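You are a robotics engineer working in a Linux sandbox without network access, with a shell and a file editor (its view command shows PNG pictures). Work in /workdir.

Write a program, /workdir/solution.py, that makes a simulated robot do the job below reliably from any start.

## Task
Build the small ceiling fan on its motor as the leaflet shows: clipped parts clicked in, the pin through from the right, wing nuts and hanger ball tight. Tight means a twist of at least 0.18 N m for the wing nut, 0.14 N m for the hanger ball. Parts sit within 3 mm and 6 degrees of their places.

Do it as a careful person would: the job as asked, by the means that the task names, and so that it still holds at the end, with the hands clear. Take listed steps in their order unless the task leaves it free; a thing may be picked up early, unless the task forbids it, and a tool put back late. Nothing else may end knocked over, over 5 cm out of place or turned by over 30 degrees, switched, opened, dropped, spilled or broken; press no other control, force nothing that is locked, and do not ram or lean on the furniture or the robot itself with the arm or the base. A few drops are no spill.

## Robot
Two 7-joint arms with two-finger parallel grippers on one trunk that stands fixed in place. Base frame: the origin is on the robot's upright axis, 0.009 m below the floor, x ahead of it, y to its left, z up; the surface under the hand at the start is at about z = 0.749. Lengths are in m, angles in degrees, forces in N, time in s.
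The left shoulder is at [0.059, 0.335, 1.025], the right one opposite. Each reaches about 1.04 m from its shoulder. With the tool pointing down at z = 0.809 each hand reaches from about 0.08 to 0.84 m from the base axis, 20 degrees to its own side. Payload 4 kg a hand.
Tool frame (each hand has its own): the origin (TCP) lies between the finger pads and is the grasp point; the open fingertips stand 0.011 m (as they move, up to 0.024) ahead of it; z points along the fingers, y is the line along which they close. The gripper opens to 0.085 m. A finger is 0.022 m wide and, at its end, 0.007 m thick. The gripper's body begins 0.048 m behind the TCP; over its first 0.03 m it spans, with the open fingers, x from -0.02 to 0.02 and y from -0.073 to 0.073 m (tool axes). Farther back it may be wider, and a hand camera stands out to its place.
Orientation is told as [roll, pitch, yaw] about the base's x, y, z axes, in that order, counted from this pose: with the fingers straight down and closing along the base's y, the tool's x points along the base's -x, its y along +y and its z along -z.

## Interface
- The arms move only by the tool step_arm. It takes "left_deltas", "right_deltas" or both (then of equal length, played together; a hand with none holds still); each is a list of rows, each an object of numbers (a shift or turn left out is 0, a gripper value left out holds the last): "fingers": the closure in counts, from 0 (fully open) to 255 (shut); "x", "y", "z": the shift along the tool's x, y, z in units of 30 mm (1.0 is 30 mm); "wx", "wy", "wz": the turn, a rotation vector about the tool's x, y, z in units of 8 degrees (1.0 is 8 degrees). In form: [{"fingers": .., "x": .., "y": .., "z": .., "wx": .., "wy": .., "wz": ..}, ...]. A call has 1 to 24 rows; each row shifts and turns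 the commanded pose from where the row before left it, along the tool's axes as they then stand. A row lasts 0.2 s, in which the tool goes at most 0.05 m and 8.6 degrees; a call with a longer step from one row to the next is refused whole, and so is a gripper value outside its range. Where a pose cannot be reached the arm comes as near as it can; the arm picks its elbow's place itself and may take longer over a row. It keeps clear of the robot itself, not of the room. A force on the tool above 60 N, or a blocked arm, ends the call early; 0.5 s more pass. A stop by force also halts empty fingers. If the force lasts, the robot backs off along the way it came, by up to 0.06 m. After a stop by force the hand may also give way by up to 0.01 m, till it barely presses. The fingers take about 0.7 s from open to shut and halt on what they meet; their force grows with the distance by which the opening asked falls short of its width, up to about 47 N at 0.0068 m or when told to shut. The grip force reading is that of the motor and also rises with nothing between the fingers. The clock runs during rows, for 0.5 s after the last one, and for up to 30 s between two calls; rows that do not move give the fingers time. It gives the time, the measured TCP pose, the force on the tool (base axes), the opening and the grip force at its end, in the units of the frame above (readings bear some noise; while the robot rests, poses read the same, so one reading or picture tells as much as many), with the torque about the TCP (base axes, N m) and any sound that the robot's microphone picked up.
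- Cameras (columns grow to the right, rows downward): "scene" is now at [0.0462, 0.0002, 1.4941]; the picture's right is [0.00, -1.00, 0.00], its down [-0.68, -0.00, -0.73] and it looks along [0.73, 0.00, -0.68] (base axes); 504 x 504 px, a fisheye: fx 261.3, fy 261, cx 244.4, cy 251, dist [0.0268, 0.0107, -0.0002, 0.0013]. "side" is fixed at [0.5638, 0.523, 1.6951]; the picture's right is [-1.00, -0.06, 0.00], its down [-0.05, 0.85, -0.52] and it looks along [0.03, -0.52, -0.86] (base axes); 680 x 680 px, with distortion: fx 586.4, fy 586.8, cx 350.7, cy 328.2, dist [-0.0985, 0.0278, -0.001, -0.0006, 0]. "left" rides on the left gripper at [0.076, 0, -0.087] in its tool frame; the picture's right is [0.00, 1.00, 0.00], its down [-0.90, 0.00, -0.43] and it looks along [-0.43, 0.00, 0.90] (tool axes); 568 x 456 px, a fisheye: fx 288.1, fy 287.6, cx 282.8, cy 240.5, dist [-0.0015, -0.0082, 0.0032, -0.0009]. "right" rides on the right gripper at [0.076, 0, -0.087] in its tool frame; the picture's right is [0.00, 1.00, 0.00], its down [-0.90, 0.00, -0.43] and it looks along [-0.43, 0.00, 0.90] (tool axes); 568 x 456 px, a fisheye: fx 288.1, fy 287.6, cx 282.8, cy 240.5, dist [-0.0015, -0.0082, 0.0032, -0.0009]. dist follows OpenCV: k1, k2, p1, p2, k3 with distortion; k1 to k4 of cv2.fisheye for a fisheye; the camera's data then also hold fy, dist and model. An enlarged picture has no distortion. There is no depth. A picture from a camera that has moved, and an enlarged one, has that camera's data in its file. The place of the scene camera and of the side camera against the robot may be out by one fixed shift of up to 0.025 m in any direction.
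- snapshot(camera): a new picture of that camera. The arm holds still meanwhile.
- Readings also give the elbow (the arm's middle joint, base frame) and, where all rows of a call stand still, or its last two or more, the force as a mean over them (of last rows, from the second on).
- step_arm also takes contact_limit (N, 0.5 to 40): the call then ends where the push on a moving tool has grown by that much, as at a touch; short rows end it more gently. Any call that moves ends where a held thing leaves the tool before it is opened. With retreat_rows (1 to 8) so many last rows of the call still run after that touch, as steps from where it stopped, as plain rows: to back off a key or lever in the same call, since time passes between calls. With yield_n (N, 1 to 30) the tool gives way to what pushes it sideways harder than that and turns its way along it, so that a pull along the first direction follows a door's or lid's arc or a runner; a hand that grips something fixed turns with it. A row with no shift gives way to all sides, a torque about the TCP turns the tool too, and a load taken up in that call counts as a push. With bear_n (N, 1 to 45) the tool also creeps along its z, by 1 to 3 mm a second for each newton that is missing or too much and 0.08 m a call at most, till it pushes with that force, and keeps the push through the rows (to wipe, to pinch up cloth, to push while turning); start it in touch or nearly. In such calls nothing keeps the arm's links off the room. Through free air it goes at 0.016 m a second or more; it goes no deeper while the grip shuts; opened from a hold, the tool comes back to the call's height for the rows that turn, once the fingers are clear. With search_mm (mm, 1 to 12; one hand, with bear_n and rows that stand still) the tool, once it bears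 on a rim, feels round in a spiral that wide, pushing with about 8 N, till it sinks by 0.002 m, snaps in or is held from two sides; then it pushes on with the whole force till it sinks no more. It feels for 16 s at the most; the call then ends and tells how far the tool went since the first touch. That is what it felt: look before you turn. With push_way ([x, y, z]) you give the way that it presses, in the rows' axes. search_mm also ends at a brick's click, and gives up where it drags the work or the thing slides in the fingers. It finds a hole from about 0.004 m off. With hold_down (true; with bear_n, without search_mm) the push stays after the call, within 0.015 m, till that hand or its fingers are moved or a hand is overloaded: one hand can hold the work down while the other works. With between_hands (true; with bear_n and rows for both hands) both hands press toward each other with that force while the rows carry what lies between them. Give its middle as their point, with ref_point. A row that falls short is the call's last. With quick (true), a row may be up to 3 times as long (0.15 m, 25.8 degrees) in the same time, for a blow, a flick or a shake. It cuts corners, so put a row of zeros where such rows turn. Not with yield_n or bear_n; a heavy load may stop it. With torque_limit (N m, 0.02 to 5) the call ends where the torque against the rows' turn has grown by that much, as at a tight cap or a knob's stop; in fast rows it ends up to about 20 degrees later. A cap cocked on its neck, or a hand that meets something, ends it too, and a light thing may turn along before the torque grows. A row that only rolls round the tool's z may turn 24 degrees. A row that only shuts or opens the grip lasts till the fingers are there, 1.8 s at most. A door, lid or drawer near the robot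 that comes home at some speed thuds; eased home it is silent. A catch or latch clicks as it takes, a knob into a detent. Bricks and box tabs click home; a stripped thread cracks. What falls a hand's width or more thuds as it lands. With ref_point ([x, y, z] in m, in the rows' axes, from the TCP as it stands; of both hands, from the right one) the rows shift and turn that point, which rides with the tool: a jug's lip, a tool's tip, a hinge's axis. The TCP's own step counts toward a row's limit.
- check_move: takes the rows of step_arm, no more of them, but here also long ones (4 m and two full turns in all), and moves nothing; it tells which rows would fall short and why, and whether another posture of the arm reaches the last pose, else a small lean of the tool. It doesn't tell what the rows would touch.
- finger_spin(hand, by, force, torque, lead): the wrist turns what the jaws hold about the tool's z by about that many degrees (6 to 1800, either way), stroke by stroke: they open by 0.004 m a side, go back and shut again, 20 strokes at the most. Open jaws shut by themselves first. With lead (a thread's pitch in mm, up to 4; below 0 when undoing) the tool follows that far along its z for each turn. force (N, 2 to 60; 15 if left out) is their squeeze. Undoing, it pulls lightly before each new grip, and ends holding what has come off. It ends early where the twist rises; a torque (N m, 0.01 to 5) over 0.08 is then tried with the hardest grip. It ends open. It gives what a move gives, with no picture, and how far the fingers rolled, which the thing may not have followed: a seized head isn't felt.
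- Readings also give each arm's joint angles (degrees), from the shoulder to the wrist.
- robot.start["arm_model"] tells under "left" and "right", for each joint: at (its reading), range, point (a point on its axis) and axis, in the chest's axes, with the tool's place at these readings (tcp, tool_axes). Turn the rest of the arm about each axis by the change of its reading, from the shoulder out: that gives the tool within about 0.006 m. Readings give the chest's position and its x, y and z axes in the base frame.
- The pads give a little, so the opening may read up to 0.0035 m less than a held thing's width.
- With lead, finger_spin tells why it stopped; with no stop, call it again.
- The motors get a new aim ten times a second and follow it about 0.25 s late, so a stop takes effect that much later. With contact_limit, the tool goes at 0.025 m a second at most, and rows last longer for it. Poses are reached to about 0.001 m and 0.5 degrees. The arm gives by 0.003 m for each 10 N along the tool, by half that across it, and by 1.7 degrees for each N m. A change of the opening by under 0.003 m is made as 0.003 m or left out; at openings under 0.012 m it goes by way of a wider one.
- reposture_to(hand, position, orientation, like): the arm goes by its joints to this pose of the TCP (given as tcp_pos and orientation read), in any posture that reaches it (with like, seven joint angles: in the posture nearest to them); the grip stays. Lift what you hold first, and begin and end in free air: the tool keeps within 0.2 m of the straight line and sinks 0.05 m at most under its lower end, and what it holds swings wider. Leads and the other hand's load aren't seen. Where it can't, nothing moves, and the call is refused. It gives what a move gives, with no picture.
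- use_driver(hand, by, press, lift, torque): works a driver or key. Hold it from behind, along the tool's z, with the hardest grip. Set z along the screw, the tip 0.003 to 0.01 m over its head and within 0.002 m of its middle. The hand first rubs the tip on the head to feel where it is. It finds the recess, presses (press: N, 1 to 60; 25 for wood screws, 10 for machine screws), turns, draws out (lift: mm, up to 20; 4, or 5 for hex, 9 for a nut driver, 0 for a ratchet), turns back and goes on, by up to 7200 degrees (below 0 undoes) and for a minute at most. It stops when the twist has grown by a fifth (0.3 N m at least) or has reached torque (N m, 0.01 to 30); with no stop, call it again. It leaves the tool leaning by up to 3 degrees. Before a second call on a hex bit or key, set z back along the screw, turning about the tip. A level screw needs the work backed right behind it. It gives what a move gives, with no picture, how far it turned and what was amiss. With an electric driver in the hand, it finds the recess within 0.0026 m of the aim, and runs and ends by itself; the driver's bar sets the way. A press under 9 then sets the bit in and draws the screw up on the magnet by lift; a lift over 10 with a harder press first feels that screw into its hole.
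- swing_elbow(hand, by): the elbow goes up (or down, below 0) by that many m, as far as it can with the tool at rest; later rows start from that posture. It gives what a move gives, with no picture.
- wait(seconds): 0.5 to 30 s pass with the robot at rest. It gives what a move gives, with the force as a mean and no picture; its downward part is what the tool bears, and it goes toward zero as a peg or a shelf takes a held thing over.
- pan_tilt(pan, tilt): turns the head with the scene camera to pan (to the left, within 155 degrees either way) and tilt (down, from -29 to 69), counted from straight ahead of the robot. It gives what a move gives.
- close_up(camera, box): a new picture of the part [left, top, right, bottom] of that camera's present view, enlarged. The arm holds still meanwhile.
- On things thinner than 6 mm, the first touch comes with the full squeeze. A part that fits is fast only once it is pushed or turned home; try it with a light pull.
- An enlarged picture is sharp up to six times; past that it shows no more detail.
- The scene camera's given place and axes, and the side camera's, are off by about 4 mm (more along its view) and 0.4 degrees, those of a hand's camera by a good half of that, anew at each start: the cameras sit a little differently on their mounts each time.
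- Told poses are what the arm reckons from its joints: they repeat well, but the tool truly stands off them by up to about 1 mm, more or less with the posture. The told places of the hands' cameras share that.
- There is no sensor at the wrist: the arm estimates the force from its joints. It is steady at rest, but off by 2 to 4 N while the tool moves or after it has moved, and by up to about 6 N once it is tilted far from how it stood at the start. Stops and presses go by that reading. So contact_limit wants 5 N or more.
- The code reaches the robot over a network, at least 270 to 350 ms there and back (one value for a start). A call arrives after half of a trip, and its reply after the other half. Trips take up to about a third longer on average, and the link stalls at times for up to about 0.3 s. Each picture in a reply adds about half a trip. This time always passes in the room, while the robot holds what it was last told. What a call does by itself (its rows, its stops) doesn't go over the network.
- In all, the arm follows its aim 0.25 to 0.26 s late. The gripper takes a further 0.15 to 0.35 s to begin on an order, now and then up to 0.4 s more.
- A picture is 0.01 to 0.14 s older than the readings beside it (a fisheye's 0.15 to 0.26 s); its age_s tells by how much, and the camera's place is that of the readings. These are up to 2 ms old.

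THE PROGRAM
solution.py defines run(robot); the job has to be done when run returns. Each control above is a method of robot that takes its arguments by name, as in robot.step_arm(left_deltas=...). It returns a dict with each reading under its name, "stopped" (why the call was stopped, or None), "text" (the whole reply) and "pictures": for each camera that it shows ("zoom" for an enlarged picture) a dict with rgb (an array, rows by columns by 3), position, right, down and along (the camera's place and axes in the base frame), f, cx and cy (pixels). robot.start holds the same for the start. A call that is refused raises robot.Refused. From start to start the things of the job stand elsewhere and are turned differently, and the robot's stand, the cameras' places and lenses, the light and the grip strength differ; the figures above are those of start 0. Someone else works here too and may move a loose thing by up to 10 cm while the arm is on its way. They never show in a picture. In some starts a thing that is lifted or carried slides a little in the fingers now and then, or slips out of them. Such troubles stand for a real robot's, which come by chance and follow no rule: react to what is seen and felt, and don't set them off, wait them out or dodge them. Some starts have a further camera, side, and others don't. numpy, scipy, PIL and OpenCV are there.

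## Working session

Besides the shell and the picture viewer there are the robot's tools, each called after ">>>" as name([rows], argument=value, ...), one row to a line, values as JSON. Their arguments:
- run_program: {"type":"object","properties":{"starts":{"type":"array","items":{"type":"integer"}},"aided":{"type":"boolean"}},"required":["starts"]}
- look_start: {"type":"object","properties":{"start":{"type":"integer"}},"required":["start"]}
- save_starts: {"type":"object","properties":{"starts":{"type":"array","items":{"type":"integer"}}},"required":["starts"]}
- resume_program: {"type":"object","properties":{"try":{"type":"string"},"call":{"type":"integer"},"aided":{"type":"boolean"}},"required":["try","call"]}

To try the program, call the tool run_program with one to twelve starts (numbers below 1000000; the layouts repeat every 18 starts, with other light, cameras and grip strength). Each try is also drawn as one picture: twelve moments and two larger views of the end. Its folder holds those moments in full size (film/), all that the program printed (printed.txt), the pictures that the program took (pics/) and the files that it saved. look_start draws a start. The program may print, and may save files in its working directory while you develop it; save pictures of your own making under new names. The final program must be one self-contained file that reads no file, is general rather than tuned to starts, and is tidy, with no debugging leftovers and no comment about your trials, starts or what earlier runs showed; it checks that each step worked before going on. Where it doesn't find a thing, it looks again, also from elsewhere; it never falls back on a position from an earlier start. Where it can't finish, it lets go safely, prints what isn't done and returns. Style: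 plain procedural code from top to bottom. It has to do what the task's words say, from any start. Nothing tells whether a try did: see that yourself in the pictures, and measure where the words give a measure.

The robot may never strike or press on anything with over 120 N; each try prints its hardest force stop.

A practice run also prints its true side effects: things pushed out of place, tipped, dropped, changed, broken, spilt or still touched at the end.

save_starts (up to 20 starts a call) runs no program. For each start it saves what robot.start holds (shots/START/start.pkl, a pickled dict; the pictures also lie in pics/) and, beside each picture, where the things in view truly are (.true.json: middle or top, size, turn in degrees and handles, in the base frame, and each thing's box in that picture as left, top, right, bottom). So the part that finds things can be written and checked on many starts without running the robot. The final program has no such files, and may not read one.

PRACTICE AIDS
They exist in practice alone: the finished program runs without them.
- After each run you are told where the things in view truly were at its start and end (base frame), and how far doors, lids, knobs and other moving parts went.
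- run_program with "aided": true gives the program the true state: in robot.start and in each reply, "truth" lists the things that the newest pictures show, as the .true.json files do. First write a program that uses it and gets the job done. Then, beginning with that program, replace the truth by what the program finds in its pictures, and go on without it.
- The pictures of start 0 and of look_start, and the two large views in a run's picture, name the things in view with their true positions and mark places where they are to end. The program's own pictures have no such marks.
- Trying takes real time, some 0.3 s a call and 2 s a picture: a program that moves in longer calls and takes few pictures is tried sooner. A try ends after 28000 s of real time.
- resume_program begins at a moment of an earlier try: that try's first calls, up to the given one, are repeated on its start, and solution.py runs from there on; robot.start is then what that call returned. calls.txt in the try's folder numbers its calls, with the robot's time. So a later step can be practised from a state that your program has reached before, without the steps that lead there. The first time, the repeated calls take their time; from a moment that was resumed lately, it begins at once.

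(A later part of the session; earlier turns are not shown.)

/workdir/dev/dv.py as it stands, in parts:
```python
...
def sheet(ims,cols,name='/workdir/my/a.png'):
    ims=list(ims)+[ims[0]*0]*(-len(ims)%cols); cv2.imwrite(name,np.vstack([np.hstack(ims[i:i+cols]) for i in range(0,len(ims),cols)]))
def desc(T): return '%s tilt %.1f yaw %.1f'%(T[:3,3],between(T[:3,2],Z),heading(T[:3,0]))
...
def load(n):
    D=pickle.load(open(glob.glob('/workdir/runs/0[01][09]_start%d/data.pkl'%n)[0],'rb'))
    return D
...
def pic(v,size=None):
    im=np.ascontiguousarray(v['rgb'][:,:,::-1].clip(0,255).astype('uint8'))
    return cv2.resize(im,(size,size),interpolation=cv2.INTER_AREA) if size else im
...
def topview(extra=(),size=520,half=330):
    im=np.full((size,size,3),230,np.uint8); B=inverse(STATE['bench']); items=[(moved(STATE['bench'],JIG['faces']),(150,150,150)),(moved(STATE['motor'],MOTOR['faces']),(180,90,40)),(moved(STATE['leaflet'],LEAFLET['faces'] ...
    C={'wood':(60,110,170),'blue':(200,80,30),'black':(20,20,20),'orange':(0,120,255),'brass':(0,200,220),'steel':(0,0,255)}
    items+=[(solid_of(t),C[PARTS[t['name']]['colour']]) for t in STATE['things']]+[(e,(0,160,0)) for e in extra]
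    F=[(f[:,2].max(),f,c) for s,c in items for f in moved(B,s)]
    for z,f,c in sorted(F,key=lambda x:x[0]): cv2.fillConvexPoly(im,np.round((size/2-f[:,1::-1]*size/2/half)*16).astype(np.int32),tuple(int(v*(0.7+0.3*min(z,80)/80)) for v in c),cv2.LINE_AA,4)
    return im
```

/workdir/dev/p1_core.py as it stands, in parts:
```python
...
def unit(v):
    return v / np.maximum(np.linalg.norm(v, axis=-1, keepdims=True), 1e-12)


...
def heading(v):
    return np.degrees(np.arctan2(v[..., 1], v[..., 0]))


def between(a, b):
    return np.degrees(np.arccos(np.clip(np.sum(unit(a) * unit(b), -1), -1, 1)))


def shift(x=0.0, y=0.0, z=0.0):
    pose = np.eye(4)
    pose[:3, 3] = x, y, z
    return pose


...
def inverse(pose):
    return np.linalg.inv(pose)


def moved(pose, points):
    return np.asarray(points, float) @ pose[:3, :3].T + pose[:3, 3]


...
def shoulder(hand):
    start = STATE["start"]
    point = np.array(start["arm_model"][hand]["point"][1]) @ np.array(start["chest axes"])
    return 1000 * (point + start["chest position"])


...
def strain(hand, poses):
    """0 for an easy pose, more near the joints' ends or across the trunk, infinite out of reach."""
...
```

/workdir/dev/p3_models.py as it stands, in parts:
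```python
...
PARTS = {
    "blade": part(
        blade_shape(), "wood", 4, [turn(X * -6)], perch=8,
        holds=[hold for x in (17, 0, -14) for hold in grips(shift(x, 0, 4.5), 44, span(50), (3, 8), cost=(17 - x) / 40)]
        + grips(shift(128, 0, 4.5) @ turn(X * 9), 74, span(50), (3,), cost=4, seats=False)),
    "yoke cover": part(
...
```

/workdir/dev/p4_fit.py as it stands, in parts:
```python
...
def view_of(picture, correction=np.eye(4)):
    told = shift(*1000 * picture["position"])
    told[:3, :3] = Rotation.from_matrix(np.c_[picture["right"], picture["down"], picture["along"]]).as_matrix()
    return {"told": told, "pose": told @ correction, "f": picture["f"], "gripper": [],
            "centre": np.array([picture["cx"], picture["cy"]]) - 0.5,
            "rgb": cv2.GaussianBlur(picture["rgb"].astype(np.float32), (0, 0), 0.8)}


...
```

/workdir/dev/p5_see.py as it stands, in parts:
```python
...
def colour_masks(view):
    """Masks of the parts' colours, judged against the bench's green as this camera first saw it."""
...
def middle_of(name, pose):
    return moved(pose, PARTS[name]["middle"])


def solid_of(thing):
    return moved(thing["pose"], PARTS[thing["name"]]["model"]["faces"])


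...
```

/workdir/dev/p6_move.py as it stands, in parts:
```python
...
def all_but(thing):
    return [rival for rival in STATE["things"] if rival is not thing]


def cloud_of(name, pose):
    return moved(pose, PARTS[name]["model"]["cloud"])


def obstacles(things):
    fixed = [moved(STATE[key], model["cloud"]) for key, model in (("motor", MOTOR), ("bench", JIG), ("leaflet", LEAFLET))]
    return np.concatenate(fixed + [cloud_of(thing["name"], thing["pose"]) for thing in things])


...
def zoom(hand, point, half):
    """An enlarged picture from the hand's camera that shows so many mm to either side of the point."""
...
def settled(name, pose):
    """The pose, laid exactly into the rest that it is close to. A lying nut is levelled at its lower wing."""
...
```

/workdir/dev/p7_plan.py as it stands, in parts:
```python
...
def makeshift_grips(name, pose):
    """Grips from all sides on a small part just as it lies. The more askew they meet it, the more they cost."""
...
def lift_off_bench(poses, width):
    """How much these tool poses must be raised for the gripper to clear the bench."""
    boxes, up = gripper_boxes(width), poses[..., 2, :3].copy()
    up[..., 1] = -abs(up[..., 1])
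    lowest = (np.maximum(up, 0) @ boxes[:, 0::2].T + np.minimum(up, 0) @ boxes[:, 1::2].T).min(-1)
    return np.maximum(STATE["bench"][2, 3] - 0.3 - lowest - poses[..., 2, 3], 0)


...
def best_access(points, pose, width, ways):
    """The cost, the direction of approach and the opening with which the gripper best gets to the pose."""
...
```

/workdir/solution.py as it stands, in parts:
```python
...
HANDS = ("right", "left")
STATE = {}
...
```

```bash
cd /workdir; cat dev/dv.py dev/ed.py; cat S L K P; cat /tmp/b.py; cat dev/t_plan.py dev/t_survey.py; ls runs | tail -40; df -h . | tail -1
```

```text
import sys,glob,pickle,time
for f in sorted(glob.glob('/workdir/dev/p[0-9]*.py')): exec(compile(open(f).read(),f,'exec'))
np.set_printoptions(suppress=True,precision=2,linewidth=200)
def overlay(view,items,size=None,blockers=()):
    im=np.ascontiguousarray(view['rgb'][:,:,::-1].clip(0,255).astype('uint8'))
    for model,pose in items:
        s,o=seen_edges(model,pose,view,blockers)
        for p,k in zip(project(view,moved(pose,model['points'][s])),o): cv2.circle(im,tuple((p*16).round().astype(int).tolist()),12,(0,0,255) if k else (0,255,255),-1,cv2.LINE_AA,4)
    return cv2.resize(im,(size,size),interpolation=cv2.INTER_AREA) if size else im
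def sheet(ims,cols,name='/workdir/my/a.png'):
    ims=list(ims)+[ims[0]*0]*(-len(ims)%cols); cv2.imwrite(name,np.vstack([np.hstack(ims[i:i+cols]) for i in range(0,len(ims),cols)]))
def desc(T): return '%s tilt %.1f yaw %.1f'%(T[:3,3],between(T[:3,2],Z),heading(T[:3,0]))
def fit_dims(make,dims,groups,spreads=(1.0,.6,.4,.25,.2,.15),vs=0.3,prior=2.0):
    """groups: list of [pose, views, slack(, blockers)]; per-view shifts allowed (sigma vs)."""
    dims=np.array(dims,float); nd=len(dims); nv=sum(len(g[1]) for g in groups); n=nd+6*len(groups)+3*nv; x=np.zeros(n)
    K=np.diag(1/np.r_[np.full(nd,prior),np.concatenate([np.r_[g[2][:3],np.radians(g[2][3:])] for g in groups]),np.full(3*nv,vs)]**2)
    for sp in np.repeat(spreads,3):
        m=make(*dims); D=[]
        for i in range(nd):
            for e in (1e-3,-1e-3,2e-4,-2e-4):
                q=make(*(dims+e*np.eye(nd)[i]))['points']
                if q.shape==m['points'].shape and abs(q-m['points']).max()<.05: D.append((q-m['points'])/e); break
            else: D.append(m['points']*0)
        D=np.array(D); A=K.copy(); b=-K@x; k=0; sc=[]
        for gi,g in enumerate(groups):
            for v in g[1]:
                o=nd+6*len(groups)+3*k; k+=1; T=shift(*x[o:o+3])@g[0]; bl=g[3] if len(g)>3 else ()
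                e=find_edges(m,T,v,2.5*sp,bl)
                if not e: continue
                s,_=seen_edges(m,T,v,bl); er,w,sl,P=edge_errors(e,T,sp); J=np.zeros((len(er),n)); sc.append(w.mean())
                J[:,:nd]=np.einsum('dni,ni->nd',D[:,s],sl@T[:3,:3]); J[:,nd+6*gi:nd+6*gi+6]=np.c_[sl,np.cross(P-T[:3,3],sl)]; J[:,o:o+3]=sl
                W=J.T*w/(.3+2*sp)**2; A+=W@J; b+=W@er
        d=np.linalg.solve(A,b); x+=d; dims+=d[:nd]
        for gi,g in enumerate(groups):
            q=d[nd+6*gi:nd+6*gi+6]; g[0]=g[0].copy(); g[0][:3,:3]=turn(np.degrees(q[3:]))[:3,:3]@g[0][:3,:3]; g[0][:3,3]+=q[:3]
    print('dims',dims,'score %.2f'%np.mean(sc),'shift rms %.2f'%x[-3*nv:].std(),desc(groups[0][0]))
    return make(*dims),dims
def load(n):
    D=pickle.load(open(glob.glob('/workdir/runs/0[01][09]_start%d/data.pkl'%n)[0],'rb'))
    return D
def fl(v): return v|{'rgb':v['rgb'].astype(np.float32)}
def pic(v,size=None):
    im=np.ascontiguousarray(v['rgb'][:,:,::-1].clip(0,255).astype('uint8'))
    return cv2.resize(im,(size,size),interpolation=cv2.INTER_AREA) if size else im
SETS=[0,1,2,3,4,5,6,8,10,12,14,17]
def prep(v):
    v=fl(v); v['camera']=v.get('hand','scene')
    v['gripper']=[moved(v['tool'],np.concatenate([box(a,b,s*c,s*d,e,f) for a,b,c,d,e,f in gripper_boxes(v['opening'])[:5] for s in (1,-1)]))] if 'tool' in v else []
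    return v
def setup(n):
    D=load(n); STATE['greens']={}; STATE['failures']=0; STATE['motor']=D['M']['right']; STATE['bench']=STATE['motor']@shift(0,0,-53)
    for h in HANDS: colour_masks(prep(D['cal'][h][0]))
    return D
TN={'small blade':'blade','blade clamp':'clamp','short downrod':'downrod','clevis pin':'pin','yoke cover':'yoke cover','ceiling canopy':'canopy','wing nut':'wing nut'}
def check(things,truth):
    out=[]
    for t in things:
        c=[1000*np.array(q['centre'])-middle_of(t['name'],t['pose']) for q in truth if TN.get(q['name'])==t['name']]
        e=min(np.linalg.norm(x[:2]) for x in c) if c else -1
        out.append('%s %.2f/%.0f%s'%(t['name'].split()[-1],t['merit'],e,'!!!' if e>10 else ''))
    print(len(things),' '.join(out))
def why(t,place,ways=None):
    name=t['name']; H=PARTS[name]['grips']; P=place@H['pose']; pts=np.concatenate([obstacles(all_but(t)),cloud_of(name,place)]); R=[]; cnt=[0,0,0]
    for i,p in enumerate(P):
        l=lift_off_bench(p,H['width'][i]); lean=between(p[:3,2],-Z)
        if l>1.5 or lean>68: continue
        cnt[0]+=1; st=[float(strain(h,p)) for h in HANDS]
        if min(st)==np.inf: continue
        cnt[1]+=1; p=shift(0,0,l)@p; q=pts[np.linalg.norm(pts-p[:3,3],axis=1)<250]; a=best_access(q,p,H['span'][i],ways or [Z,-p[:3,2]])
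        loc=moved(inverse(p),q); loc[:,1]=abs(loc[:,1]); B=gripper_boxes(H['span'][i]+7); hit=np.all((loc[:,None]>B[:,0::2]-.3)&(loc[:,None]<B[:,1::2]+.3),2)
        R.append((round(a[0],1),round(lean),np.round(st,1).tolist(),np.flatnonzero(hit.any(0)).tolist(),moved(inverse(STATE['bench']),q[hit.any(1)][:1]).round().tolist()))
    print('  why',name,desc(inverse(STATE['bench'])@place),cnt,sum(r[0]<99 for r in R),[str(r).replace('np.float64','') for r in sorted(R)[:3]])
import json
def runview(run,k,C=np.eye(4),hand='right'):
    f=sorted(glob.glob('/workdir/runs/%s*/pics/*zoom.png'%run))[k] if isinstance(k,int) else glob.glob('/workdir/runs/%s*/pics/%s_zoom.png'%(run,k))[0]
    j=json.load(open(f[:-3]+'json')); j={a:np.array(b) if isinstance(b,list) else b for a,b in j.items()}
    return view_of(j|{'rgb':cv2.imread(f)[:,:,::-1]},C)|{'camera':hand}
def ck(run,call=None):
    fs=sorted(glob.glob('/workdir/runs/%s*/ck_%s_*.pkl'%(run,call or '*')),key=lambda f:int(f.split('_')[-2])); s,d=pickle.load(open(fs[-1],'rb')); STATE.update(s); return d
def note(*a): print(*a)
def keep(*a): pass
def topview(extra=(),size=520,half=330):
    im=np.full((size,size,3),230,np.uint8); B=inverse(STATE['bench']); items=[(moved(STATE['bench'],JIG['faces']),(150,150,150)),(moved(STATE['motor'],MOTOR['faces']),(180,90,40)),(moved(STATE['leaflet'],LEAFLET['faces']),(255,255,255))]
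    C={'wood':(60,110,170),'blue':(200,80,30),'black':(20,20,20),'orange':(0,120,255),'brass':(0,200,220),'steel':(0,0,255)}
    items+=[(solid_of(t),C[PARTS[t['name']]['colour']]) for t in STATE['things']]+[(e,(0,160,0)) for e in extra]
    F=[(f[:,2].max(),f,c) for s,c in items for f in moved(B,s)]
    for z,f,c in sorted(F,key=lambda x:x[0]): cv2.fillConvexPoly(im,np.round((size/2-f[:,1::-1]*size/2/half)*16).astype(np.int32),tuple(int(v*(0.7+0.3*min(z,80)/80)) for v in c),cv2.LINE_AA,4)
    return im
def rep(f,*pairs):
    f='/workdir/dev/'+f; import glob; f=glob.glob(f+'*.py')[0]; s=open(f).read()
    for a,b in zip(pairs[::2],pairs[1::2]):
        assert s.count(a)==1,(s.count(a),a)
        s=s.replace(a,b)
    open(f,'w').write(s)
def fun(text):
    """replaces top-level functions of the same name, wherever they are; unknown ones go after the previous one"""
    import re,glob
    prev=None
    for body in re.split(r'\n\n\n(?=def )',text.strip('\n')):
        name=re.match(r'def (\w+)',body).group(1)
        def find(n):
            for f in sorted(glob.glob('/workdir/dev/p[0-9]*.py')):
                s=open(f).read(); m=re.search(r'^def %s\(.*?(?=\n\n\n\S|\n*\Z)'%n,s,re.S|re.M)
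                if m: return f,s,m
        r=find(name)
        if r: f,s,m=r; s=s[:m.start()]+body+s[m.end():]
        else: f,s,m=find(prev); s=s[:m.end()]+'\n\n\n'+body+s[m.end():]
        open(f,'w').write(s); prev=name
def drop(*names):
    import re,glob
    for n in names:
        for f in sorted(glob.glob('/workdir/dev/p[0-9]*.py')):
            s=open(f).read(); t=re.sub(r'\n\n\ndef %s\(.*?(?=\n\n\n\S|\n*\Z)'%n,'',s,flags=re.S)
            if t!=s: open(f,'w').write(t); break
        else: print('not found',n)
def after(anchor,*names):
    """moves these functions behind the anchor function"""
    import re,glob
    get=lambda n:[m.group(0) for f in sorted(glob.glob('/workdir/dev/p[0-9]*.py')) if (m:=re.search(r'^def %s\(.*?(?=\n\n\n\S|\n*\Z)'%n,open(f).read(),re.S|re.M))][0]
    text='\n\n\n'.join(map(get,(anchor,)+names)); drop(*names); fun(text)
#!/bin/bash
# S run-prefix : short summary of each start of a run
for d in $(ls -dv /workdir/runs/${1}*); do echo "## $(basename $d) fitted $(grep -c FITTED $d/log.txt) | $(tail -1 $d/printed.txt) | $(tail -1 $d/log.txt)"; grep -E "FAILED|CAUGHT|WIDE|UNTANGLE|STOPPED|thud|crack|short|Error|MISSING \([a-z]|!!!|search" $d/log.txt | grep -v "torque grew\|row 1 .*held thing" | sed "s,; the commanded pose is now the measured one,," | cut -c1-${W:-150} | head -${N:-14}; done
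#!/bin/bash
# L run start [from-call to-call]: log of a try
d=/workdir/runs/${1}_start${2}; cat $d/log.txt | awk -v a=${3:-0} -v b=${4:-99999} '($1+0>=a && $1+0<=b) || $1+0==0' | grep -v "${V:-joints\|CHECKPOINT step}" | sed "s,stopped in row [0-9]* (.* hand): the force on the tool changed.*as far along as the tool got,TOUCH," | sed "s,the torque grew by the amount asked,TORQUE,; s,; the commanded pose is now the measured one,,; s,stopped in row,row,; s, {}$,,; s,  *, ,g; s,\[ ,[,g" | cut -c1-${W:-200}
#!/bin/bash
# K run start cols size patterns... : sheet of kept pictures
d=/workdir/runs/${1}_start${2}; c=$3; s=$4; shift 4; cd $d; python3 /workdir/dev/sheet.py /workdir/my/a.png $c $s $(for p in "$@"; do ls k$p*.jpg; done)
#!/bin/bash
# P : run python from stdin (or file) with dev on the path
cd /workdir/dev; OMP_NUM_THREADS=1 OPENBLAS_NUM_THREADS=1 PYTHONPATH=/workdir/dev:$PYTHONPATH python3 "${@:--}"
from dv import *
import dv
dv.note=lambda *a:None
ims=[]
for s,name in ((7,'wing nut'),(8,'blade'),(9,'blade'),(10,'pin'),(11,'blade')):
    f=sorted(glob.glob(f'/workdir/runs/026_start{s}/ck_*.pkl'),key=lambda f:int(f.split('_')[-2]))[-2 if s!=8 else -3]
    STATE.update(pickle.load(open(f,'rb'))[0]); STATE['failures']=0
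    t=min((t for t in STATE['things'] if t['name']==name and not t['fitted']),key=lambda t:np.linalg.norm(middle_of(name,t['pose'])-STATE['motor'][:3,3])); t0=time.time()
    m=plan(t); print(s,m['cost'],m.get('width'),m.get('take'),round(time.time()-t0))
    if np.isinf(m['cost']):
        try: h,c,p=plan_drag(t)
        except Failed as e: print(e); continue
        ex=[moved(p,PARTS[name]['model']['faces']),moved(c[1],gripper_solid(0)[:96])]; print('  drag',h,(c[-1]-c[1])[:3,3],between(c[1][:3,2],-Z),round(time.time()-t0)); ims.append(topview(ex,400)); t['pose']=p; print('  then',plan(t)['cost'])
    else: g=settled(name,t['pose'])@m['pose']; print('  lean',between(g[:3,2],-Z)); ims.append(topview([moved(g,gripper_solid(m['take'][1])[:64])],400,200))
sheet(ims,3)
exec(open('/workdir/dev/dv.py').read())
def note(*a): pass
for n in (map(int,sys.argv[1:]) if sys.argv[1:] else SETS):
    D=setup(n); th,STATE['leaflet']=pickle.load(open('/workdir/my/things%d.pkl'%n,'rb'))
    STATE.update(start=pickle.load(open('/workdir/shots/%d/start.pkl'%n,'rb')),hands=HANDS,random=np.random.default_rng(0),load=None)
    th=[t for t in th if t['name']!='downrod']+[dict(name='downrod',pose=STATE['bench']@ROD_STAND)]
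    STATE['things']=th; vs=[prep(v) for v in D['survey']]+[prep(v) for c in D['close'] for v in c[1]]
    for t in th:
        t.update(fitted=False,sure=False)
        if t['name']!='downrod': refit(t,vs)
    out=[]; T=time.time()
    def go(t,direct=True):
        t0=time.time(); s=t['name'].split()[-1]+('' if direct else '*')
        for k in range(6):
            try: m=plan(t,direct)
            except Failed: s+=' !!!'; t['pose']=free_seats(t['name'])[0] if direct else t['pose']; break
            s+=' %.0f%s%s'%(m['cost'],m['hand'][0],'' if m['seats'] else '~'); t['pose']=m['place']
            if m['final'] or not direct: break
        t['fitted']=direct; out.append(s+(' (%.0fs)'%(time.time()-t0) if time.time()-t0>3 else ''))
    for name in SEATS:
        if name=='blade':
            out.append('UNDER:%d'%sum(under_fan(t) for t in th if t['name']==name))
            for t in th:
                if not t['fitted'] and t['name']!=name and under_fan(t): go(t,False)
        for t in sorted([t for t in th if t['name']==name],key=lambda t:gap(t['pose'],STATE['motor'])[0]): go(t)
    print(n,', '.join(out),'%.0fs'%(time.time()-T),flush=True)
exec(open('/workdir/dev/dv.py').read())
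for n in (map(int,sys.argv[1:]) if sys.argv[1:] else SETS):
    D=setup(n); t=time.time(); STATE['leaflet']=match_leaflet(prep(D['head'][-1])); print(n,'leaflet',desc(inverse(STATE['bench'])@STATE['leaflet']))
    STATE['leaflet']=fit(LEAFLET,STATE['leaflet']@shift(-10),[prep(v) for v in D['survey']],[15,15,.01,.01,.01,3],20)[0]; print(desc(inverse(STATE['bench'])@STATE['leaflet']))
    th=take_stock([prep(v) for v in D['survey']],[]); check(th,D['truth']); print('%.0fs'%(time.time()-t))
    pickle.dump((th,STATE['leaflet']),open('/workdir/my/things%d.pkl'%n,'wb'))
010_start5
010_start6
010_start8
011_start2
012_start2
013_start2
014_start2
015_start2
016_start2
017_start0
017_start17
017_start2
017_start3
017_start4
017_start6
018_start4
019_start4
020_start4
021_start0
022_start4
023_start4
024_start3
025_start1
025_start3
025_start7
026_start0
026_start1
026_start10
026_start11
026_start2
026_start3
026_start4
026_start5
026_start6
026_start7
026_start8
026_start9
027_start0
028_start0
029_start0
/dev/vda        252G  4.4G   77G   6% /
```

```bash
cd /workdir; W=150 N=14 ./S 026
```

```text
## 026_start0 fitted 19 | The fan is built. | 2237 t4091 real time 4937.58 cpu 261.09
166 t322 UNTANGLE
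174 t336 CAUGHT terminal block [-0.04  0.35  3.78]
180 t345 UNTANGLE
190 t362 CAUGHT terminal block [-0.83  0.92  6.45]
196 t371 UNTANGLE
207 t405 search None [615.9 -47.7 832.6] [8.7 3.4 9.2] [ 0.12 -0.29  0.16] w26.0 {the right tool went since the first touch:(-0.01 0.00 -0.00)}
207 t405 CAUGHT terminal block [-5.59  1.44  4.63]
208 t406 FAILED advance (terminal block) the terminal block does not go on
252 t487 UNTANGLE
321 t590 UNTANGLE
322 t595 STOPPED step_arm stopped in row 16 (right hand): the held thing left the tool
322 t595 SOUND heard thud
322 t595 FAILED advance (capacitor) the capacitor has slipped out
444 t819 UNTANGLE
## 026_start1 fitted 19 | The fan is built. | 2098 t3920 real time 4894.28 cpu 218.22
171 t343 STOPPED step_arm stopped in row 13 (right hand): the held thing left the tool
171 t343 SOUND heard thud
171 t343 FAILED advance (terminal block) the terminal block has slipped out
314 t612 UNTANGLE
380 t712 FAILED advance (capacitor) the capacitor has moved
390 t730 FAILED advance (capacitor) the capacitor is not where it was
463 t883 UNTANGLE
680 t1248 STOPPED step_arm stopped in row 2 (left hand): the held thing left the tool
680 t1248 FAILED advance (blade) the blade has slipped out
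788 t1456 UNTANGLE
884 t1612    err!!! load clamp [ 2.28 -1.75 -0.03] tilt 0/4
888 t1618    err!!! load clamp [ 3.71 -2.82 -3.64] tilt 0/42
892 t1625    err!!! load clamp [ 3.72 -3.45 -4.03] tilt 0/42
896 t1631 CAUGHT clamp [0.41 0.   8.29]
## 026_start2 fitted 19 | The fan is built. | 1550 t2842 real time 3796.40 cpu 135.72
13 t36 UNTANGLE
120 t253 UNTANGLE
126 t266 FAILED advance (terminal block) the terminal block is not where it was
817 t1448    err!!! left wing nut [ 2.67 -2.78  1.61] tilt 20/0
1155 t2146 FAILED advance (wing nut) the wing nut is not yet tight
1280 t2338 UNTANGLE
1385 t2524 CAUGHT canopy [ 0.4  -0.48 53.96]
1398 t2541 CAUGHT canopy [-0.17 -1.12 53.92]
1430 t2591 UNTANGLE
## 026_start3 fitted 1 | Not done: capacitor, blade, blade, blade, blade, clamp, clamp, clamp, clamp, wing nut, wing nut, wing nut, wing nut, downrod, pin, yoke cover, canopy, hanger ball. | 528 t1062 real time 937.50 cpu 169.20
41 t99 UNTANGLE
236 t473 FAILED advance (capacitor) the capacitor has moved
243 t487 UNTANGLE
249 t501 FAILED advance (capacitor) the capacitor is not where it was
325 t660 FAILED advance (capacitor) the capacitor is not where it was
396 t806 UNTANGLE
402 t820 FAILED advance (capacitor) the capacitor is not where it was
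502 t1014 loadWIDE capacitor  0.51 0.70 [-5.26 -0.4   0.55] [-1.13 -9.5  -0.93] w 25.90 60
524 t1050 FAILED advance (capacitor) the capacitor is not where it was
## 026_start4 fitted 19 | The fan is built. | 1661 t3097 real time 3951.06 cpu 146.12
122 t252 UNTANGLE
174 t340 loadWIDE terminal block  0.15 0.65 [ 1.32 -0.    3.57] [-0.1   2.83  0.21] w 25.80 60
244 t456 UNTANGLE
251 t471 UNTANGLE
258 t486 UNTANGLE
268 t504 CAUGHT capacitor [-0.2   0.41  4.72]
270 t507 UNTANGLE
277 t522 UNTANGLE
336 t619    err!!! insb yoke cover [-11.76  59.66   0.85] tilt 2/0
336 t619 FAILED advance (blade) the yoke cover is not where it was
410 t770 UNTANGLE
554 t998 UNTANGLE
890 t1640 FAILED advance (wing nut) the wing nut is not yet tight
949 t1736    err!!! left wing nut [0.15 4.01 0.65] tilt 20/0
## 026_start5 fitted 19 | The fan is built. | 2119 t3904 real time 4850.83 cpu 247.97
42 t100 UNTANGLE
145 t304 FAILED advance (terminal block) the fingers did not get hold of the terminal block
154 t317 FAILED advance (terminal block) the terminal block is not where it was
275 t546 UNTANGLE
368 t689 UNTANGLE
379 t708 UNTANGLE
389 t722 CAUGHT capacitor [0.17 0.22 3.83]
403 t756 search None [663.6 -49.9 820.7] [-0.5  1.2  8.3] [-0.21 -0.72 -0.27] w26.0 {the right tool went since the first touch:(-0.00 -0.00 -0.00)}
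403 t756 CAUGHT capacitor [-4.29 -1.39  2.59]
404 t757 FAILED advance (capacitor) the capacitor does not go on
446 t829 UNTANGLE
457 t846 UNTANGLE
547 t988 STOPPED step_arm stopped in row 2 (left hand): the held thing left the tool
547 t988 FAILED advance (blade) the blade has slipped out
## 026_start6 fitted 15 | Not done: pin, yoke cover, canopy, hanger ball. | 1727 t3151 real time 4027.04 cpu 141.26
14 t40 UNTANGLE
157 t314 UNTANGLE
407 t715 UNTANGLE
435 t767    err!!! load blade [ 2.67  2.49 16.88] tilt 0/18
439 t773    err!!! load blade [ 2.71  2.54 16.29] tilt 0/18
443 t778    err!!! load blade [ 2.38  2.79 15.69] tilt 0/18
459 t807 UNTANGLE
620 t1060 CAUGHT clamp [ 0.43  0.96 11.67]
633 t1079 CAUGHT clamp [ 0.73  0.81 11.23]
647 t1109 STOPPED step_arm stopped in row 6 (right hand): it sank and bears again, or is held from two sides
647 t1109 search stopped in row 6 (right hand): it sank and bears again, or is held from two sides [614.7  96.5 812.4] [-1.6 -1.   1.3] [ 0.16 -0.44  
679 t1159    err!!! load clamp [-1.19 -0.36  2.82] tilt 0/2
907 t1600 FAILED advance (wing nut) the wing nut is not yet tight
978 t1762    err!!! insb wing nut [-125.18   90.26    0.59] tilt 86/90
## 026_start7 fitted 10 | Not done: wing nut, wing nut, wing nut, wing nut, downrod, pin, yoke cover, canopy, hanger ball. | 838 t1478 real time 1175.40 cpu 119.04
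42 t98 UNTANGLE
145 t301 UNTANGLE
155 t318 CAUGHT terminal block [-0.35  0.15  2.74]
161 t326 UNTANGLE
170 t340 CAUGHT terminal block [-0.42 -0.16  2.66]
176 t350 UNTANGLE
248 t469 UNTANGLE
259 t489 UNTANGLE
336 t606 UNTANGLE
659 t1136    err!!! pick wing nut [66.53 25.66  0.14] tilt 91/90
659 t1136 FAILED advance (wing nut) the wing nut has moved
669 t1154    err!!! insb wing nut [65.8  25.89  0.29] tilt 91/90
669 t1154 FAILED advance (wing nut) the wing nut is not where it was
742 t1288 UNTANGLE
## 026_start8 fitted 4 | Not done: blade, blade, clamp, clamp, clamp, clamp, wing nut, wing nut, wing nut, wing nut, downrod, pin, yoke cover, canopy, hanger ball. | 687 t1147 real time 981.48 cpu 97.08
42 t96 UNTANGLE
434 t727 STOPPED step_arm stopped in row 8 (left hand): the arm was blocked (hand on something outside)
434 t727 FAILED advance (blade) stopped in row 8 (left hand): the arm was blocked (hand on something outside)
469 t783 STOPPED step_arm stopped in row 8 (left hand): the arm was blocked (hand on something outside)
469 t783 FAILED advance (blade) stopped in row 8 (left hand): the arm was blocked (hand on something outside)
505 t836 STOPPED step_arm stopped in row 8 (left hand): the arm was blocked (hand on something outside)
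505 t836 FAILED advance (blade) stopped in row 8 (left hand): the arm was blocked (hand on something outside)
540 t886 STOPPED step_arm stopped in row 7 (left hand): the arm was blocked (hand on something outside)
540 t886 FAILED advance (blade) stopped in row 7 (left hand): the arm was blocked (hand on something outside)
674 t1126 STOPPED step_arm stopped in row 9 (left hand): the arm was blocked (hand on something outside)
674 t1126 FAILED advance (blade) stopped in row 9 (left hand): the arm was blocked (hand on something outside)
679 t1132    err!!! load blade [ 0.6  -1.81  6.49] tilt 9/15
## 026_start9 fitted 2 | Not done: blade, blade, blade, blade, clamp, clamp, clamp, clamp, wing nut, wing nut, wing nut, wing nut, downrod, pin, yoke cover, canopy, hanger ball. | 626 t1126 real time 965.29 cpu 106.82
41 t92 UNTANGLE
168 t327 UNTANGLE
178 t344 CAUGHT terminal block [-0.13  0.02  4.33]
184 t353 UNTANGLE
192 t367 CAUGHT terminal block [-0.51  0.21  3.68]
198 t375 UNTANGLE
209 t408 search None [634.3 -68.9 828.4] [-9.7  2.8  5.9] [ 0.   -0.36  0.18] w26.0 {the right tool went since the first touch:(-0.00 0.00 0.00)}
209 t408 CAUGHT terminal block [-0.78  2.14  2.9 ]
210 t409 FAILED advance (terminal block) the terminal block does not go on
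255 t485 UNTANGLE
377 t684 UNTANGLE
387 t700 CAUGHT capacitor [0.21 0.83 2.68]
393 t708 UNTANGLE
518 t908 FAILED advance (blade) the fingers did not get hold of the blade
## 026_start10 fitted 15 | Not done: pin, yoke cover, canopy, hanger ball. | 1487 t2561 real time 3233.63 cpu 168.92
44 t91 UNTANGLE
201 t356 UNTANGLE
513 t829    err!!! load blade [-0.49  0.86  8.25] tilt 0/10
517 t836 loadWIDE blade  0.28 0.64 [-0.89 -0.13 -3.69] [-0.13 10.87 -0.24] w 44.00 60
521 t843    err!!! load blade [0.55 0.   2.57] tilt 0/4
923 t1551 CAUGHT wing nut [-0.15 -0.23  4.74]
934 t1564 CAUGHT wing nut [0.29 0.14 3.73]
1061 t1801 UNTANGLE
1091 t1853    err!!! left wing nut [ 2.87 -0.04  3.16] tilt 20/0
1117 t1896 STOPPED step_arm stopped in row 18 (right hand): the held thing left the tool
1117 t1896 FAILED advance (wing nut) the wing nut has slipped out
1241 t2095 CAUGHT wing nut [-0.3   0.24  3.39]
1384 t2360 FAILED advance (pin) no grip suits the pin
1393 t2381 FAILED advance (pin) no grip suits the pin
## 026_start11 fitted 4 | Not done: blade, blade, clamp, clamp, clamp, clamp, wing nut, wing nut, wing nut, wing nut, downrod, pin, yoke cover, canopy, hanger ball. | 753 t1431 real time 1212.93 cpu 179.28
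41 t93 UNTANGLE
348 t637 STOPPED step_arm stopped in row 24 (right hand): the held thing left the tool
348 t637 FAILED advance (blade) the wing nut has slipped out
349 t638 FAILED advance (blade) the wing nut has slipped out
536 t968    err!!! load blade [-0.21 -0.3   2.52] tilt 0/2
569 t1028 STOPPED step_arm stopped in row 5 (right hand): the held thing left the tool
569 t1028 FAILED advance (blade) the blade has slipped out
648 t1187 FAILED advance (blade) no grip suits the blade
654 t1206 UNTANGLE
660 t1220 FAILED advance (blade) no grip suits the blade
669 t1242 FAILED advance (blade) no grip suits the blade
671 t1255 UNTANGLE
721 t1337 UNTANGLE
750 t1415 FAILED advance (blade) no grip suits the blade
```

```bash
cd /workdir; cat > /tmp/c.py <<'E'
from dv import *
import dv
dv.note=lambda *a:None
ims=[]
for s,name in ((7,'wing nut'),(10,'pin'),(8,'blade')):
    f=sorted(glob.glob(f'/workdir/runs/026_start{s}/ck_*.pkl'),key=lambda f:int(f.split('_')[-2]))[-2 if s!=8 else -3]
    STATE.update(pickle.load(open(f,'rb'))[0]); STATE['failures']=0
    t=min((t for t in STATE['things'] if t['name']==name and not t['fitted']),key=lambda t:np.linalg.norm(middle_of(name,t['pose'])-STATE['motor'][:3,3]))
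    print(s,desc(inverse(STATE['bench'])@t['pose']), STATE['hands'])
    ims.append(topview([moved(shift(0,0,100),solid_of(t))],520,330))
sheet(ims,3)
E
./P /tmp/c.py
```

```text
7 [  37.78 -108.95    6.55] tilt 88.8 yaw -78.6 ['left', 'right']
10 [-35.27 -74.4    6.15] tilt 3.4 yaw -154.0 ['left', 'right']
8 [-182.21  247.8    19.17] tilt 8.9 yaw -96.4 ['left', 'right']
```

View /workdir/my/a.png

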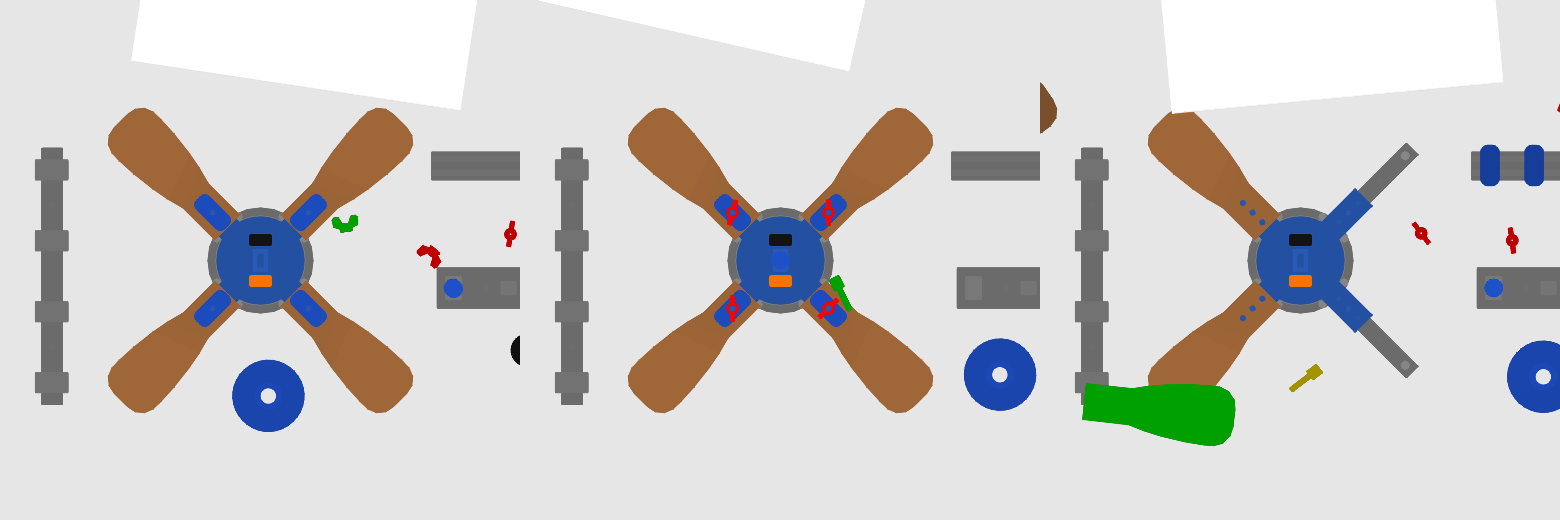

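```bash
cd /workdir; cat > /tmp/c.py <<'E'
from dv import *
import dv
dv.note=lambda *a:None
ims=[]
for s,name in ((7,'wing nut'),(10,'pin')):
    f=sorted(glob.glob(f'/workdir/runs/026_start{s}/ck_*.pkl'),key=lambda f:int(f.split('_')[-2]))[-2 if s!=8 else -3]
    STATE.update(pickle.load(open(f,'rb'))[0]); STATE['failures']=0
    t=min((t for t in STATE['things'] if t['name']==name and not t['fitted']),key=lambda t:np.linalg.norm(middle_of(name,t['pose'])-STATE['motor'][:3,3]))
    pose=settled(name,t['pose']); H=makeshift_grips(name,pose)+PARTS[name]['grips']; pts=np.concatenate([obstacles(all_but(t)),cloud_of(name,pose)]); R=[]; c=[0,0,0]
    print(STATE['motor'][:3,3], len(H))
    for h in H:
        p=pose@h['pose']; l=lift_off_bench(p,h['width']); lean=between(p[:3,2],-Z)
        if l>4 or lean>80: continue
        c[0]+=1; p=shift(0,0,l)@p
        a=best_access(pts,p,h['width'],[Z,-p[:3,2],unit(-p[:3,2]*[1,1,.3])])
        if a[0]<np.inf: R.append((round(float(a[0]),1),round(float(l),1),round(lean),round(heading(p[:3,1])),h['width'],round(float(h['cost']),1),[round(float(strain(x,p)),1) for x in HANDS]))
    print(s,c,len(R)); [print(r) for r in sorted(R,key=lambda r:min(r[-1])+r[0]+r[1])[:12]]
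E
./P /tmp/c.py
```

```text
[666.87 -82.85 802.57] 1632
7 [384, 0, 0] 9
(1.9, 1.7, 0, -55, 31, 5.8, [0.0, inf])
(0.0, 2.8, 26, -55, 31, 5.8, [2.0, inf])
(0.0, 2.8, 26, 125, 31, 5.8, [2.0, inf])
(1.9, 1.7, 0, 125, 31, 5.8, [1.3, inf])
(0.0, 3.1, 39, -55, 31, 5.8, [2.6, inf])
(1.1, 3.1, 39, 125, 31, 5.8, [2.6, inf])
(1.1, 3.1, 52, -55, 31, 5.8, [3.1, inf])
(0.0, 1.8, 39, -70, 32, 3.7, [inf, inf])
(1.3, 2.8, 65, -55, 31, 5.8, [inf, inf])
[ 493.55 -524.21  797.58] 1002
10 [581, 0, 0] 0
```

```bash
cd /workdir; ./P <<'E'
import re,glob,collections,numpy as np
M=collections.defaultdict(list); I=collections.defaultdict(list)
for f in glob.glob('/workdir/runs/026*/log.txt'):
    for l in open(f):
        if ' stock ' in l:
            for n,m in re.findall(r'\(([a-z ]+) ([0-9.]+)\)',l): M[n].append(float(m))
        m=re.search(r'inspect ([a-z ]+) (True|False) (\S+) (\S+)',l)
        if m: I[m[1],m[2]].append((float(m[4]),float(m[3])))
for n,v in M.items(): print(n,len(v),sorted(v)[:12],np.median(v))
for n,v in sorted(I.items()): print(n,len(v),sorted(v)[:7],np.median(v,0))
E
grep -h "pin" runs/026_start10/log.txt | cut -c1-170 | grep -v stock | head; for s in 0 1 4 5 6 10 11; do grep -B3 "slipped out" runs/026_start$s/log.txt | grep -v "SOUND\|STOPPED\|FAILED" | cut -c1-110 | sed "s/^/s$s /"; done
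```

```text
blade 110 [0.86, 0.87, 0.93, 0.94, 0.96, 1.0, 1.04, 1.04, 1.04, 1.05, 1.06, 1.06] 1.17
canopy 45 [0.97, 0.98, 0.99, 1.03, 1.03, 1.03, 1.03, 1.03, 1.04, 1.05, 1.05, 1.05] 1.08
yoke cover 45 [0.86, 0.87, 0.88, 0.89, 0.89, 0.94, 0.94, 0.94, 0.95, 0.96, 0.97, 0.98] 1.03
downrod 41 [2.45, 2.45, 2.46, 2.47, 2.47, 2.48, 2.48, 2.49, 2.5, 2.5, 2.51, 2.52] 2.54
clamp 130 [0.91, 0.97, 1.0, 1.02, 1.03, 1.03, 1.03, 1.03, 1.03, 1.03, 1.03, 1.03] 1.1
hanger ball 45 [0.9, 0.9, 0.93, 0.94, 0.95, 0.97, 0.98, 0.99, 1.01, 1.01, 1.01, 1.02] 1.04
capacitor 20 [0.76, 0.79, 0.8, 0.87, 0.9, 0.9, 0.91, 0.92, 0.93, 0.97, 0.98, 0.98] 0.975
terminal block 15 [1.04, 1.08, 1.12, 1.14, 1.18, 1.18, 1.18, 1.19, 1.19, 1.19, 1.2, 1.2] 1.19
pin 44 [0.79, 0.88, 0.9, 0.91, 0.93, 0.93, 0.95, 0.95, 0.97, 0.98, 0.98, 0.99] 1.06
wing nut 152 [0.56, 0.63, 0.66, 0.7, 0.75, 0.8, 0.81, 0.82, 0.82, 0.83, 0.84, 0.85] 1.11
('blade', 'False') 60 [(0.13, 0.49), (0.17, 0.48), (0.44, 0.91), (0.48, 0.95), (0.52, 0.88), (0.53, 0.9), (0.54, 0.89)] [0.63 1.12]
('canopy', 'False') 5 [(0.52, 1.02), (0.53, 1.02), (0.54, 1.02), (0.54, 1.03), (0.6, 1.05)] [0.54 1.02]
('capacitor', 'False') 24 [(0.0, -0.5), (0.0, -0.5), (0.12, 0.44), (0.21, 0.47), (0.32, 0.57), (0.35, 0.69), (0.38, 0.76)] [0.43  0.825]
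('capacitor', 'True') 14 [(0.21, 0.19), (0.34, 0.26), (0.34, 0.35), (0.35, 0.34), (0.35, 0.39), (0.37, 0.37), (0.39, 0.39)] [0.39 0.39]
('clamp', 'False') 37 [(0.01, -0.32), (0.32, 0.64), (0.34, 0.72), (0.4, 0.8), (0.4, 0.85), (0.41, 0.85), (0.43, 0.87)] [0.49 0.91]
('downrod', 'False') 8 [(0.4, 0.61), (0.42, 0.62), (0.43, 0.62), (0.44, 0.61), (0.47, 0.38), (0.49, 0.66), (0.51, 0.69)] [0.455 0.62 ]
('downrod', 'True') 5 [(0.41, 0.41), (0.43, 0.43), (0.48, 0.48), (0.49, 0.5), (0.51, 0.51)] [0.48 0.48]
('hanger ball', 'False') 6 [(0.44, 0.86), (0.46, 0.43), (0.47, 0.92), (0.49, 0.93), (0.49, 0.93), (0.56, 0.98)] [0.48  0.925]
('hanger ball', 'True') 6 [(0.43, 0.41), (0.45, 0.43), (0.46, 0.44), (0.47, 0.45), (0.48, 0.46), (0.53, 0.51)] [0.465 0.445]
('pin', 'False') 18 [(0.07, 0.06), (0.09, 0.04), (0.1, 0.03), (0.34, 0.79), (0.37, 0.86), (0.42, 0.88), (0.43, 0.88)] [0.45  0.905]
('pin', 'True') 5 [(0.43, 0.35), (0.45, 0.36), (0.53, 0.42), (0.56, 0.43), (0.58, 0.44)] [0.53 0.42]
('terminal block', 'False') 18 [(0.0, -0.5), (0.26, 0.75), (0.42, 0.8), (0.43, 0.84), (0.44, 0.89), (0.46, 0.84), (0.49, 0.87)] [0.535 0.89 ]
('terminal block', 'True') 12 [(0.42, 0.4), (0.43, 0.41), (0.5, 0.51), (0.51, 0.5), (0.51, 0.51), (0.51, 0.55), (0.52, 0.52)] [0.515 0.53 ]
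('wing nut', 'False') 60 [(0.0, -0.5), (0.0, -0.5), (0.18, 0.1), (0.28, 0.45), (0.28, 0.58), (0.3, 0.56), (0.32, 0.64)] [0.38 0.68]
('wing nut', 'True') 38 [(0.33, 0.34), (0.38, 0.38), (0.39, 0.39), (0.4, 0.4), (0.4, 0.41), (0.41, 0.41), (0.42, 0.41)] [0.46  0.455]
('yoke cover', 'False') 13 [(0.01, -0.27), (0.31, 0.77), (0.46, 0.89), (0.47, 0.92), (0.48, 0.93), (0.49, 0.87), (0.49, 0.93)] [0.49 0.93]
('yoke cover', 'True') 3 [(0.37, 0.33), (0.4, 0.36), (0.4, 0.36)] [0.4  0.36]
327 t542 inspect pin False 0.88 0.42 [0.53 0.41 1.46] low 0.45 tilt 0.76
327 t542    err insb pin [0.98 0.46 0.48] tilt 1/0
327 t542 plan pin {hand:right cost:9.47 final:False seats:True width:12.60 take:([0. 0. 1.] 26.60) put:([0. 0. 1.] 26.60)}
332 t553 pick pin right lean 20.00 support 0.43 shift [-0.14 -0.85 -0.03]
332 t553    err pick pin [ 0.93 -0.43  0.43] tilt 1/0
338 t560 load pin  0.55 0.55 [0.32 0.39 0.01] [-0.16  0.85 -0.23] w 12.90 0
338 t560    err load pin [-0.46 -0.41 -0.11] tilt 1/6
339 t562 == CHECKPOINT picked pin
343 t568 load pin  0.50 0.50 [-0.06 -0.04 -0.04] [0.01 0.   0.04] w 12.90 0
343 t568    err load pin [ 0.32 -0.59  0.39] tilt 0/7
s0 321 t590 UNTANGLE
s0 --
s0 848 t1514 == CHECKPOINT picked blade
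s0 850 t1522    joints left [  32.   62.   46.   54.   10.   77. -104.] [663.  48.  88. 122.] minbend 72
s0 --
s0 1151 t2048    err load clamp [-1.15  0.55  1.02] tilt 1/0
s0 1152 t2050 == CHECKPOINT picked clamp
s0 --
s0 1702 t3113    err load wing nut [-0.59  0.35  0.58] tilt 91/90
s0 1703 t3115 == CHECKPOINT picked wing nut
s1 170 t340 == CHECKPOINT picked terminal block
s1 --
s1 678 t1244 feel None [ 0.19  0.58 -0.5 ] [ 0.5 -0.2  1.2] {}
s1 679 t1246 shut [0.19 0.38 0.2 ] [ 0.4 -0.4  1.3] 44.00 44 45.3
s1 --
s1 1794 t3348 CAUGHT yoke cover [ 0.53 -1.13  2.92]
s4 974 t1777 == CHECKPOINT picked wing nut
s5 544 t984 feel None [0.33 0.31 0.68] [ 1.4 -0.4 -0.7] {}
s5 546 t987 shut [-0.17 -0.19 -0.32] [ 1.1 -1.   1. ] 43.90 44 36.4
s5 --
s5 1042 t1840 == CHECKPOINT picked clamp
s10 1115 t1890    err load wing nut [ 0.39 -0.63 -0.25] tilt 1/0
s10 1116 t1891 == CHECKPOINT picked wing nut
s11 346 t628    err load wing nut [ 0.19 -0.13 -0.39] tilt 87/90
s11 347 t631 == CHECKPOINT picked wing nut
s11 348 t637 == CHECKPOINT step
s11 --
s11 567 t1024    err load blade [-0.25 -0.12 -0.4 ] tilt 7/7
s11 568 t1026 == CHECKPOINT picked blade
```

```bash
cd /workdir; ./L 026 3 495 528 | cut -c1-150; ./L 025 1 262 300 | grep -i "inspect\|let go\|FAILED\|CHECK"| cut -c1-150;  ./L 025 7 360 400 | grep -i "inspect\|let go\|FAILED\|CHECK"| cut -c1-150; ls runs/026_start3/pics | tail -5; tail -12 runs/026_start3/calls.txt | cut -c1-100
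```

```text
498 t1009 load capacitor UNCLEAR 0.38 0.38 [-0.06 -0.04 -0.05] [-0.09 0.22 -0.02] w 25.90 0
498 t1009 motor 0.56 [-0.11 -0.8 0.25]
502 t1014 loadWIDE capacitor 0.51 0.70 [-5.26 -0.4 0.55] [-1.13 -9.5 -0.93] w 25.90 60
506 t1022 load capacitor UNCLEAR 0.45 0.45 [0.07 -0.06 0.04] [-0.16 -1.11 -0.15] w 25.90 0
506 t1022 motor 0.57 [-0.04 -0.37 0.27]
509 t1026 == CHECKPOINT lined up capacitor
510 t1028 feel None [-0.48 0.12 0.36] [1.1 -0.1 -0.3]
514 t1033 let go capacitor 0.31 (1.30 0.92) 2.71
524 t1050 inspect capacitor True 0.19 0.21 [0.53 0.58 0.12] low 55.46 tilt 2.21
524 t1050 FAILED advance (capacitor) the capacitor is not where it was
528 t1062 real time 937.50 cpu 169.20
265 t504 == CHECKPOINT picked capacitor
272 t517 == CHECKPOINT lined up capacitor
277 t523 let go capacitor 0.38 (0.34 0.34) 2.62
295 t547 FAILED advance (capacitor) the capacitor has not clicked
366 t689 == CHECKPOINT lined up capacitor
371 t695 let go capacitor 0.19 (0.10 0.16) 3.14
381 t711 inspect capacitor True 0.12 0.15 [-1.03 -0.4 -1.29] low 54.76 tilt 0.48
381 t711 FAILED advance (capacitor) the capacitor is not where it was
566_zoom.png
572_zoom.json
572_zoom.png
576_zoom.json
576_zoom.png
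517 1040.5 s step_arm
518 1041.8 s step_arm
519 1043.2 s wait
520 1043.6 s close_up
521 1046.8 s step_arm
522 1048.1 s step_arm
523 1049.5 s wait
524 1050.0 s close_up
525 1051.8 s wait
526 1058.3 s step_arm
527 1059.4 s step_arm
528 1061.5 s step_arm
```

```bash
cd /workdir; cat >> dev/dv.py <<'E'
def views_at(run,*calls):
    """the zoom views taken at these calls; loads the last checkpoint before the first"""
    d='/workdir/runs/'+run; cs=[int(l.split()[0]) for l in open(d+'/calls.txt') if 'close_up' in l]; fs=sorted(glob.glob(d+'/pics/*zoom.png'),key=lambda f:int(f.split('/')[-1].split('_')[0]))
    k=max((f for f in glob.glob(d+'/ck_*.pkl') if int(f.split('_')[-2])<calls[0]),key=lambda f:int(f.split('_')[-2])); STATE.update(pickle.load(open(k,'rb'))[0]); V=[]
    assert len(cs)==len(fs),(len(cs),len(fs))
    for c in calls:
        f=fs[cs.index(c)]; j={a:np.array(b) if isinstance(b,list) else b for a,b in json.load(open(f[:-3]+'json')).items()}
        h=j.get('of') or j.get('camera'); h=h if h in HANDS else min(STATE['hands'],key=lambda h:np.linalg.norm(1000*j['position']-shoulder(h)))
        V.append(view_of(j|{'rgb':cv2.imread(f)[:,:,::-1]},STATE['correction'][h])|{'camera':h})
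    return V
def closeups(run,a,b): return [c for l in open('/workdir/runs/'+run+'/calls.txt') if 'close_up' in l and a<=(c:=int(l.split()[0]))<=b]
E
cat runs/026_start3/pics/576_zoom.json | head -c 600; ./P <<'E'
from dv import *
ims=[]
for r,c in (('026_start3',524),('025_start7',381),('025_start1',312)):
    cs=closeups(r,c-16,c)[-2:]; print(cs)
    for v in views_at(r,*cs):
        ims.append(pic(v,260)); m=colour_masks(v); ims.append(cv2.resize((np.dstack([m['blue'],m['steel'],m['black']])*255).astype('uint8'),(260,260)))
sheet(ims,4)
E
```

```text
{"position": [0.7632, -0.1058, 1.0451], "right": [0.5208, -0.8537, -0.0009], "down": [-0.8022, -0.4898, 0.3416], "along": [-0.292, -0.1772, -0.9398], "f": 1825.1, "cx": 302.0, "cy": 300.0, "age_s": 0.239}[520, 524]
[377, 381]
[304, 312]
```

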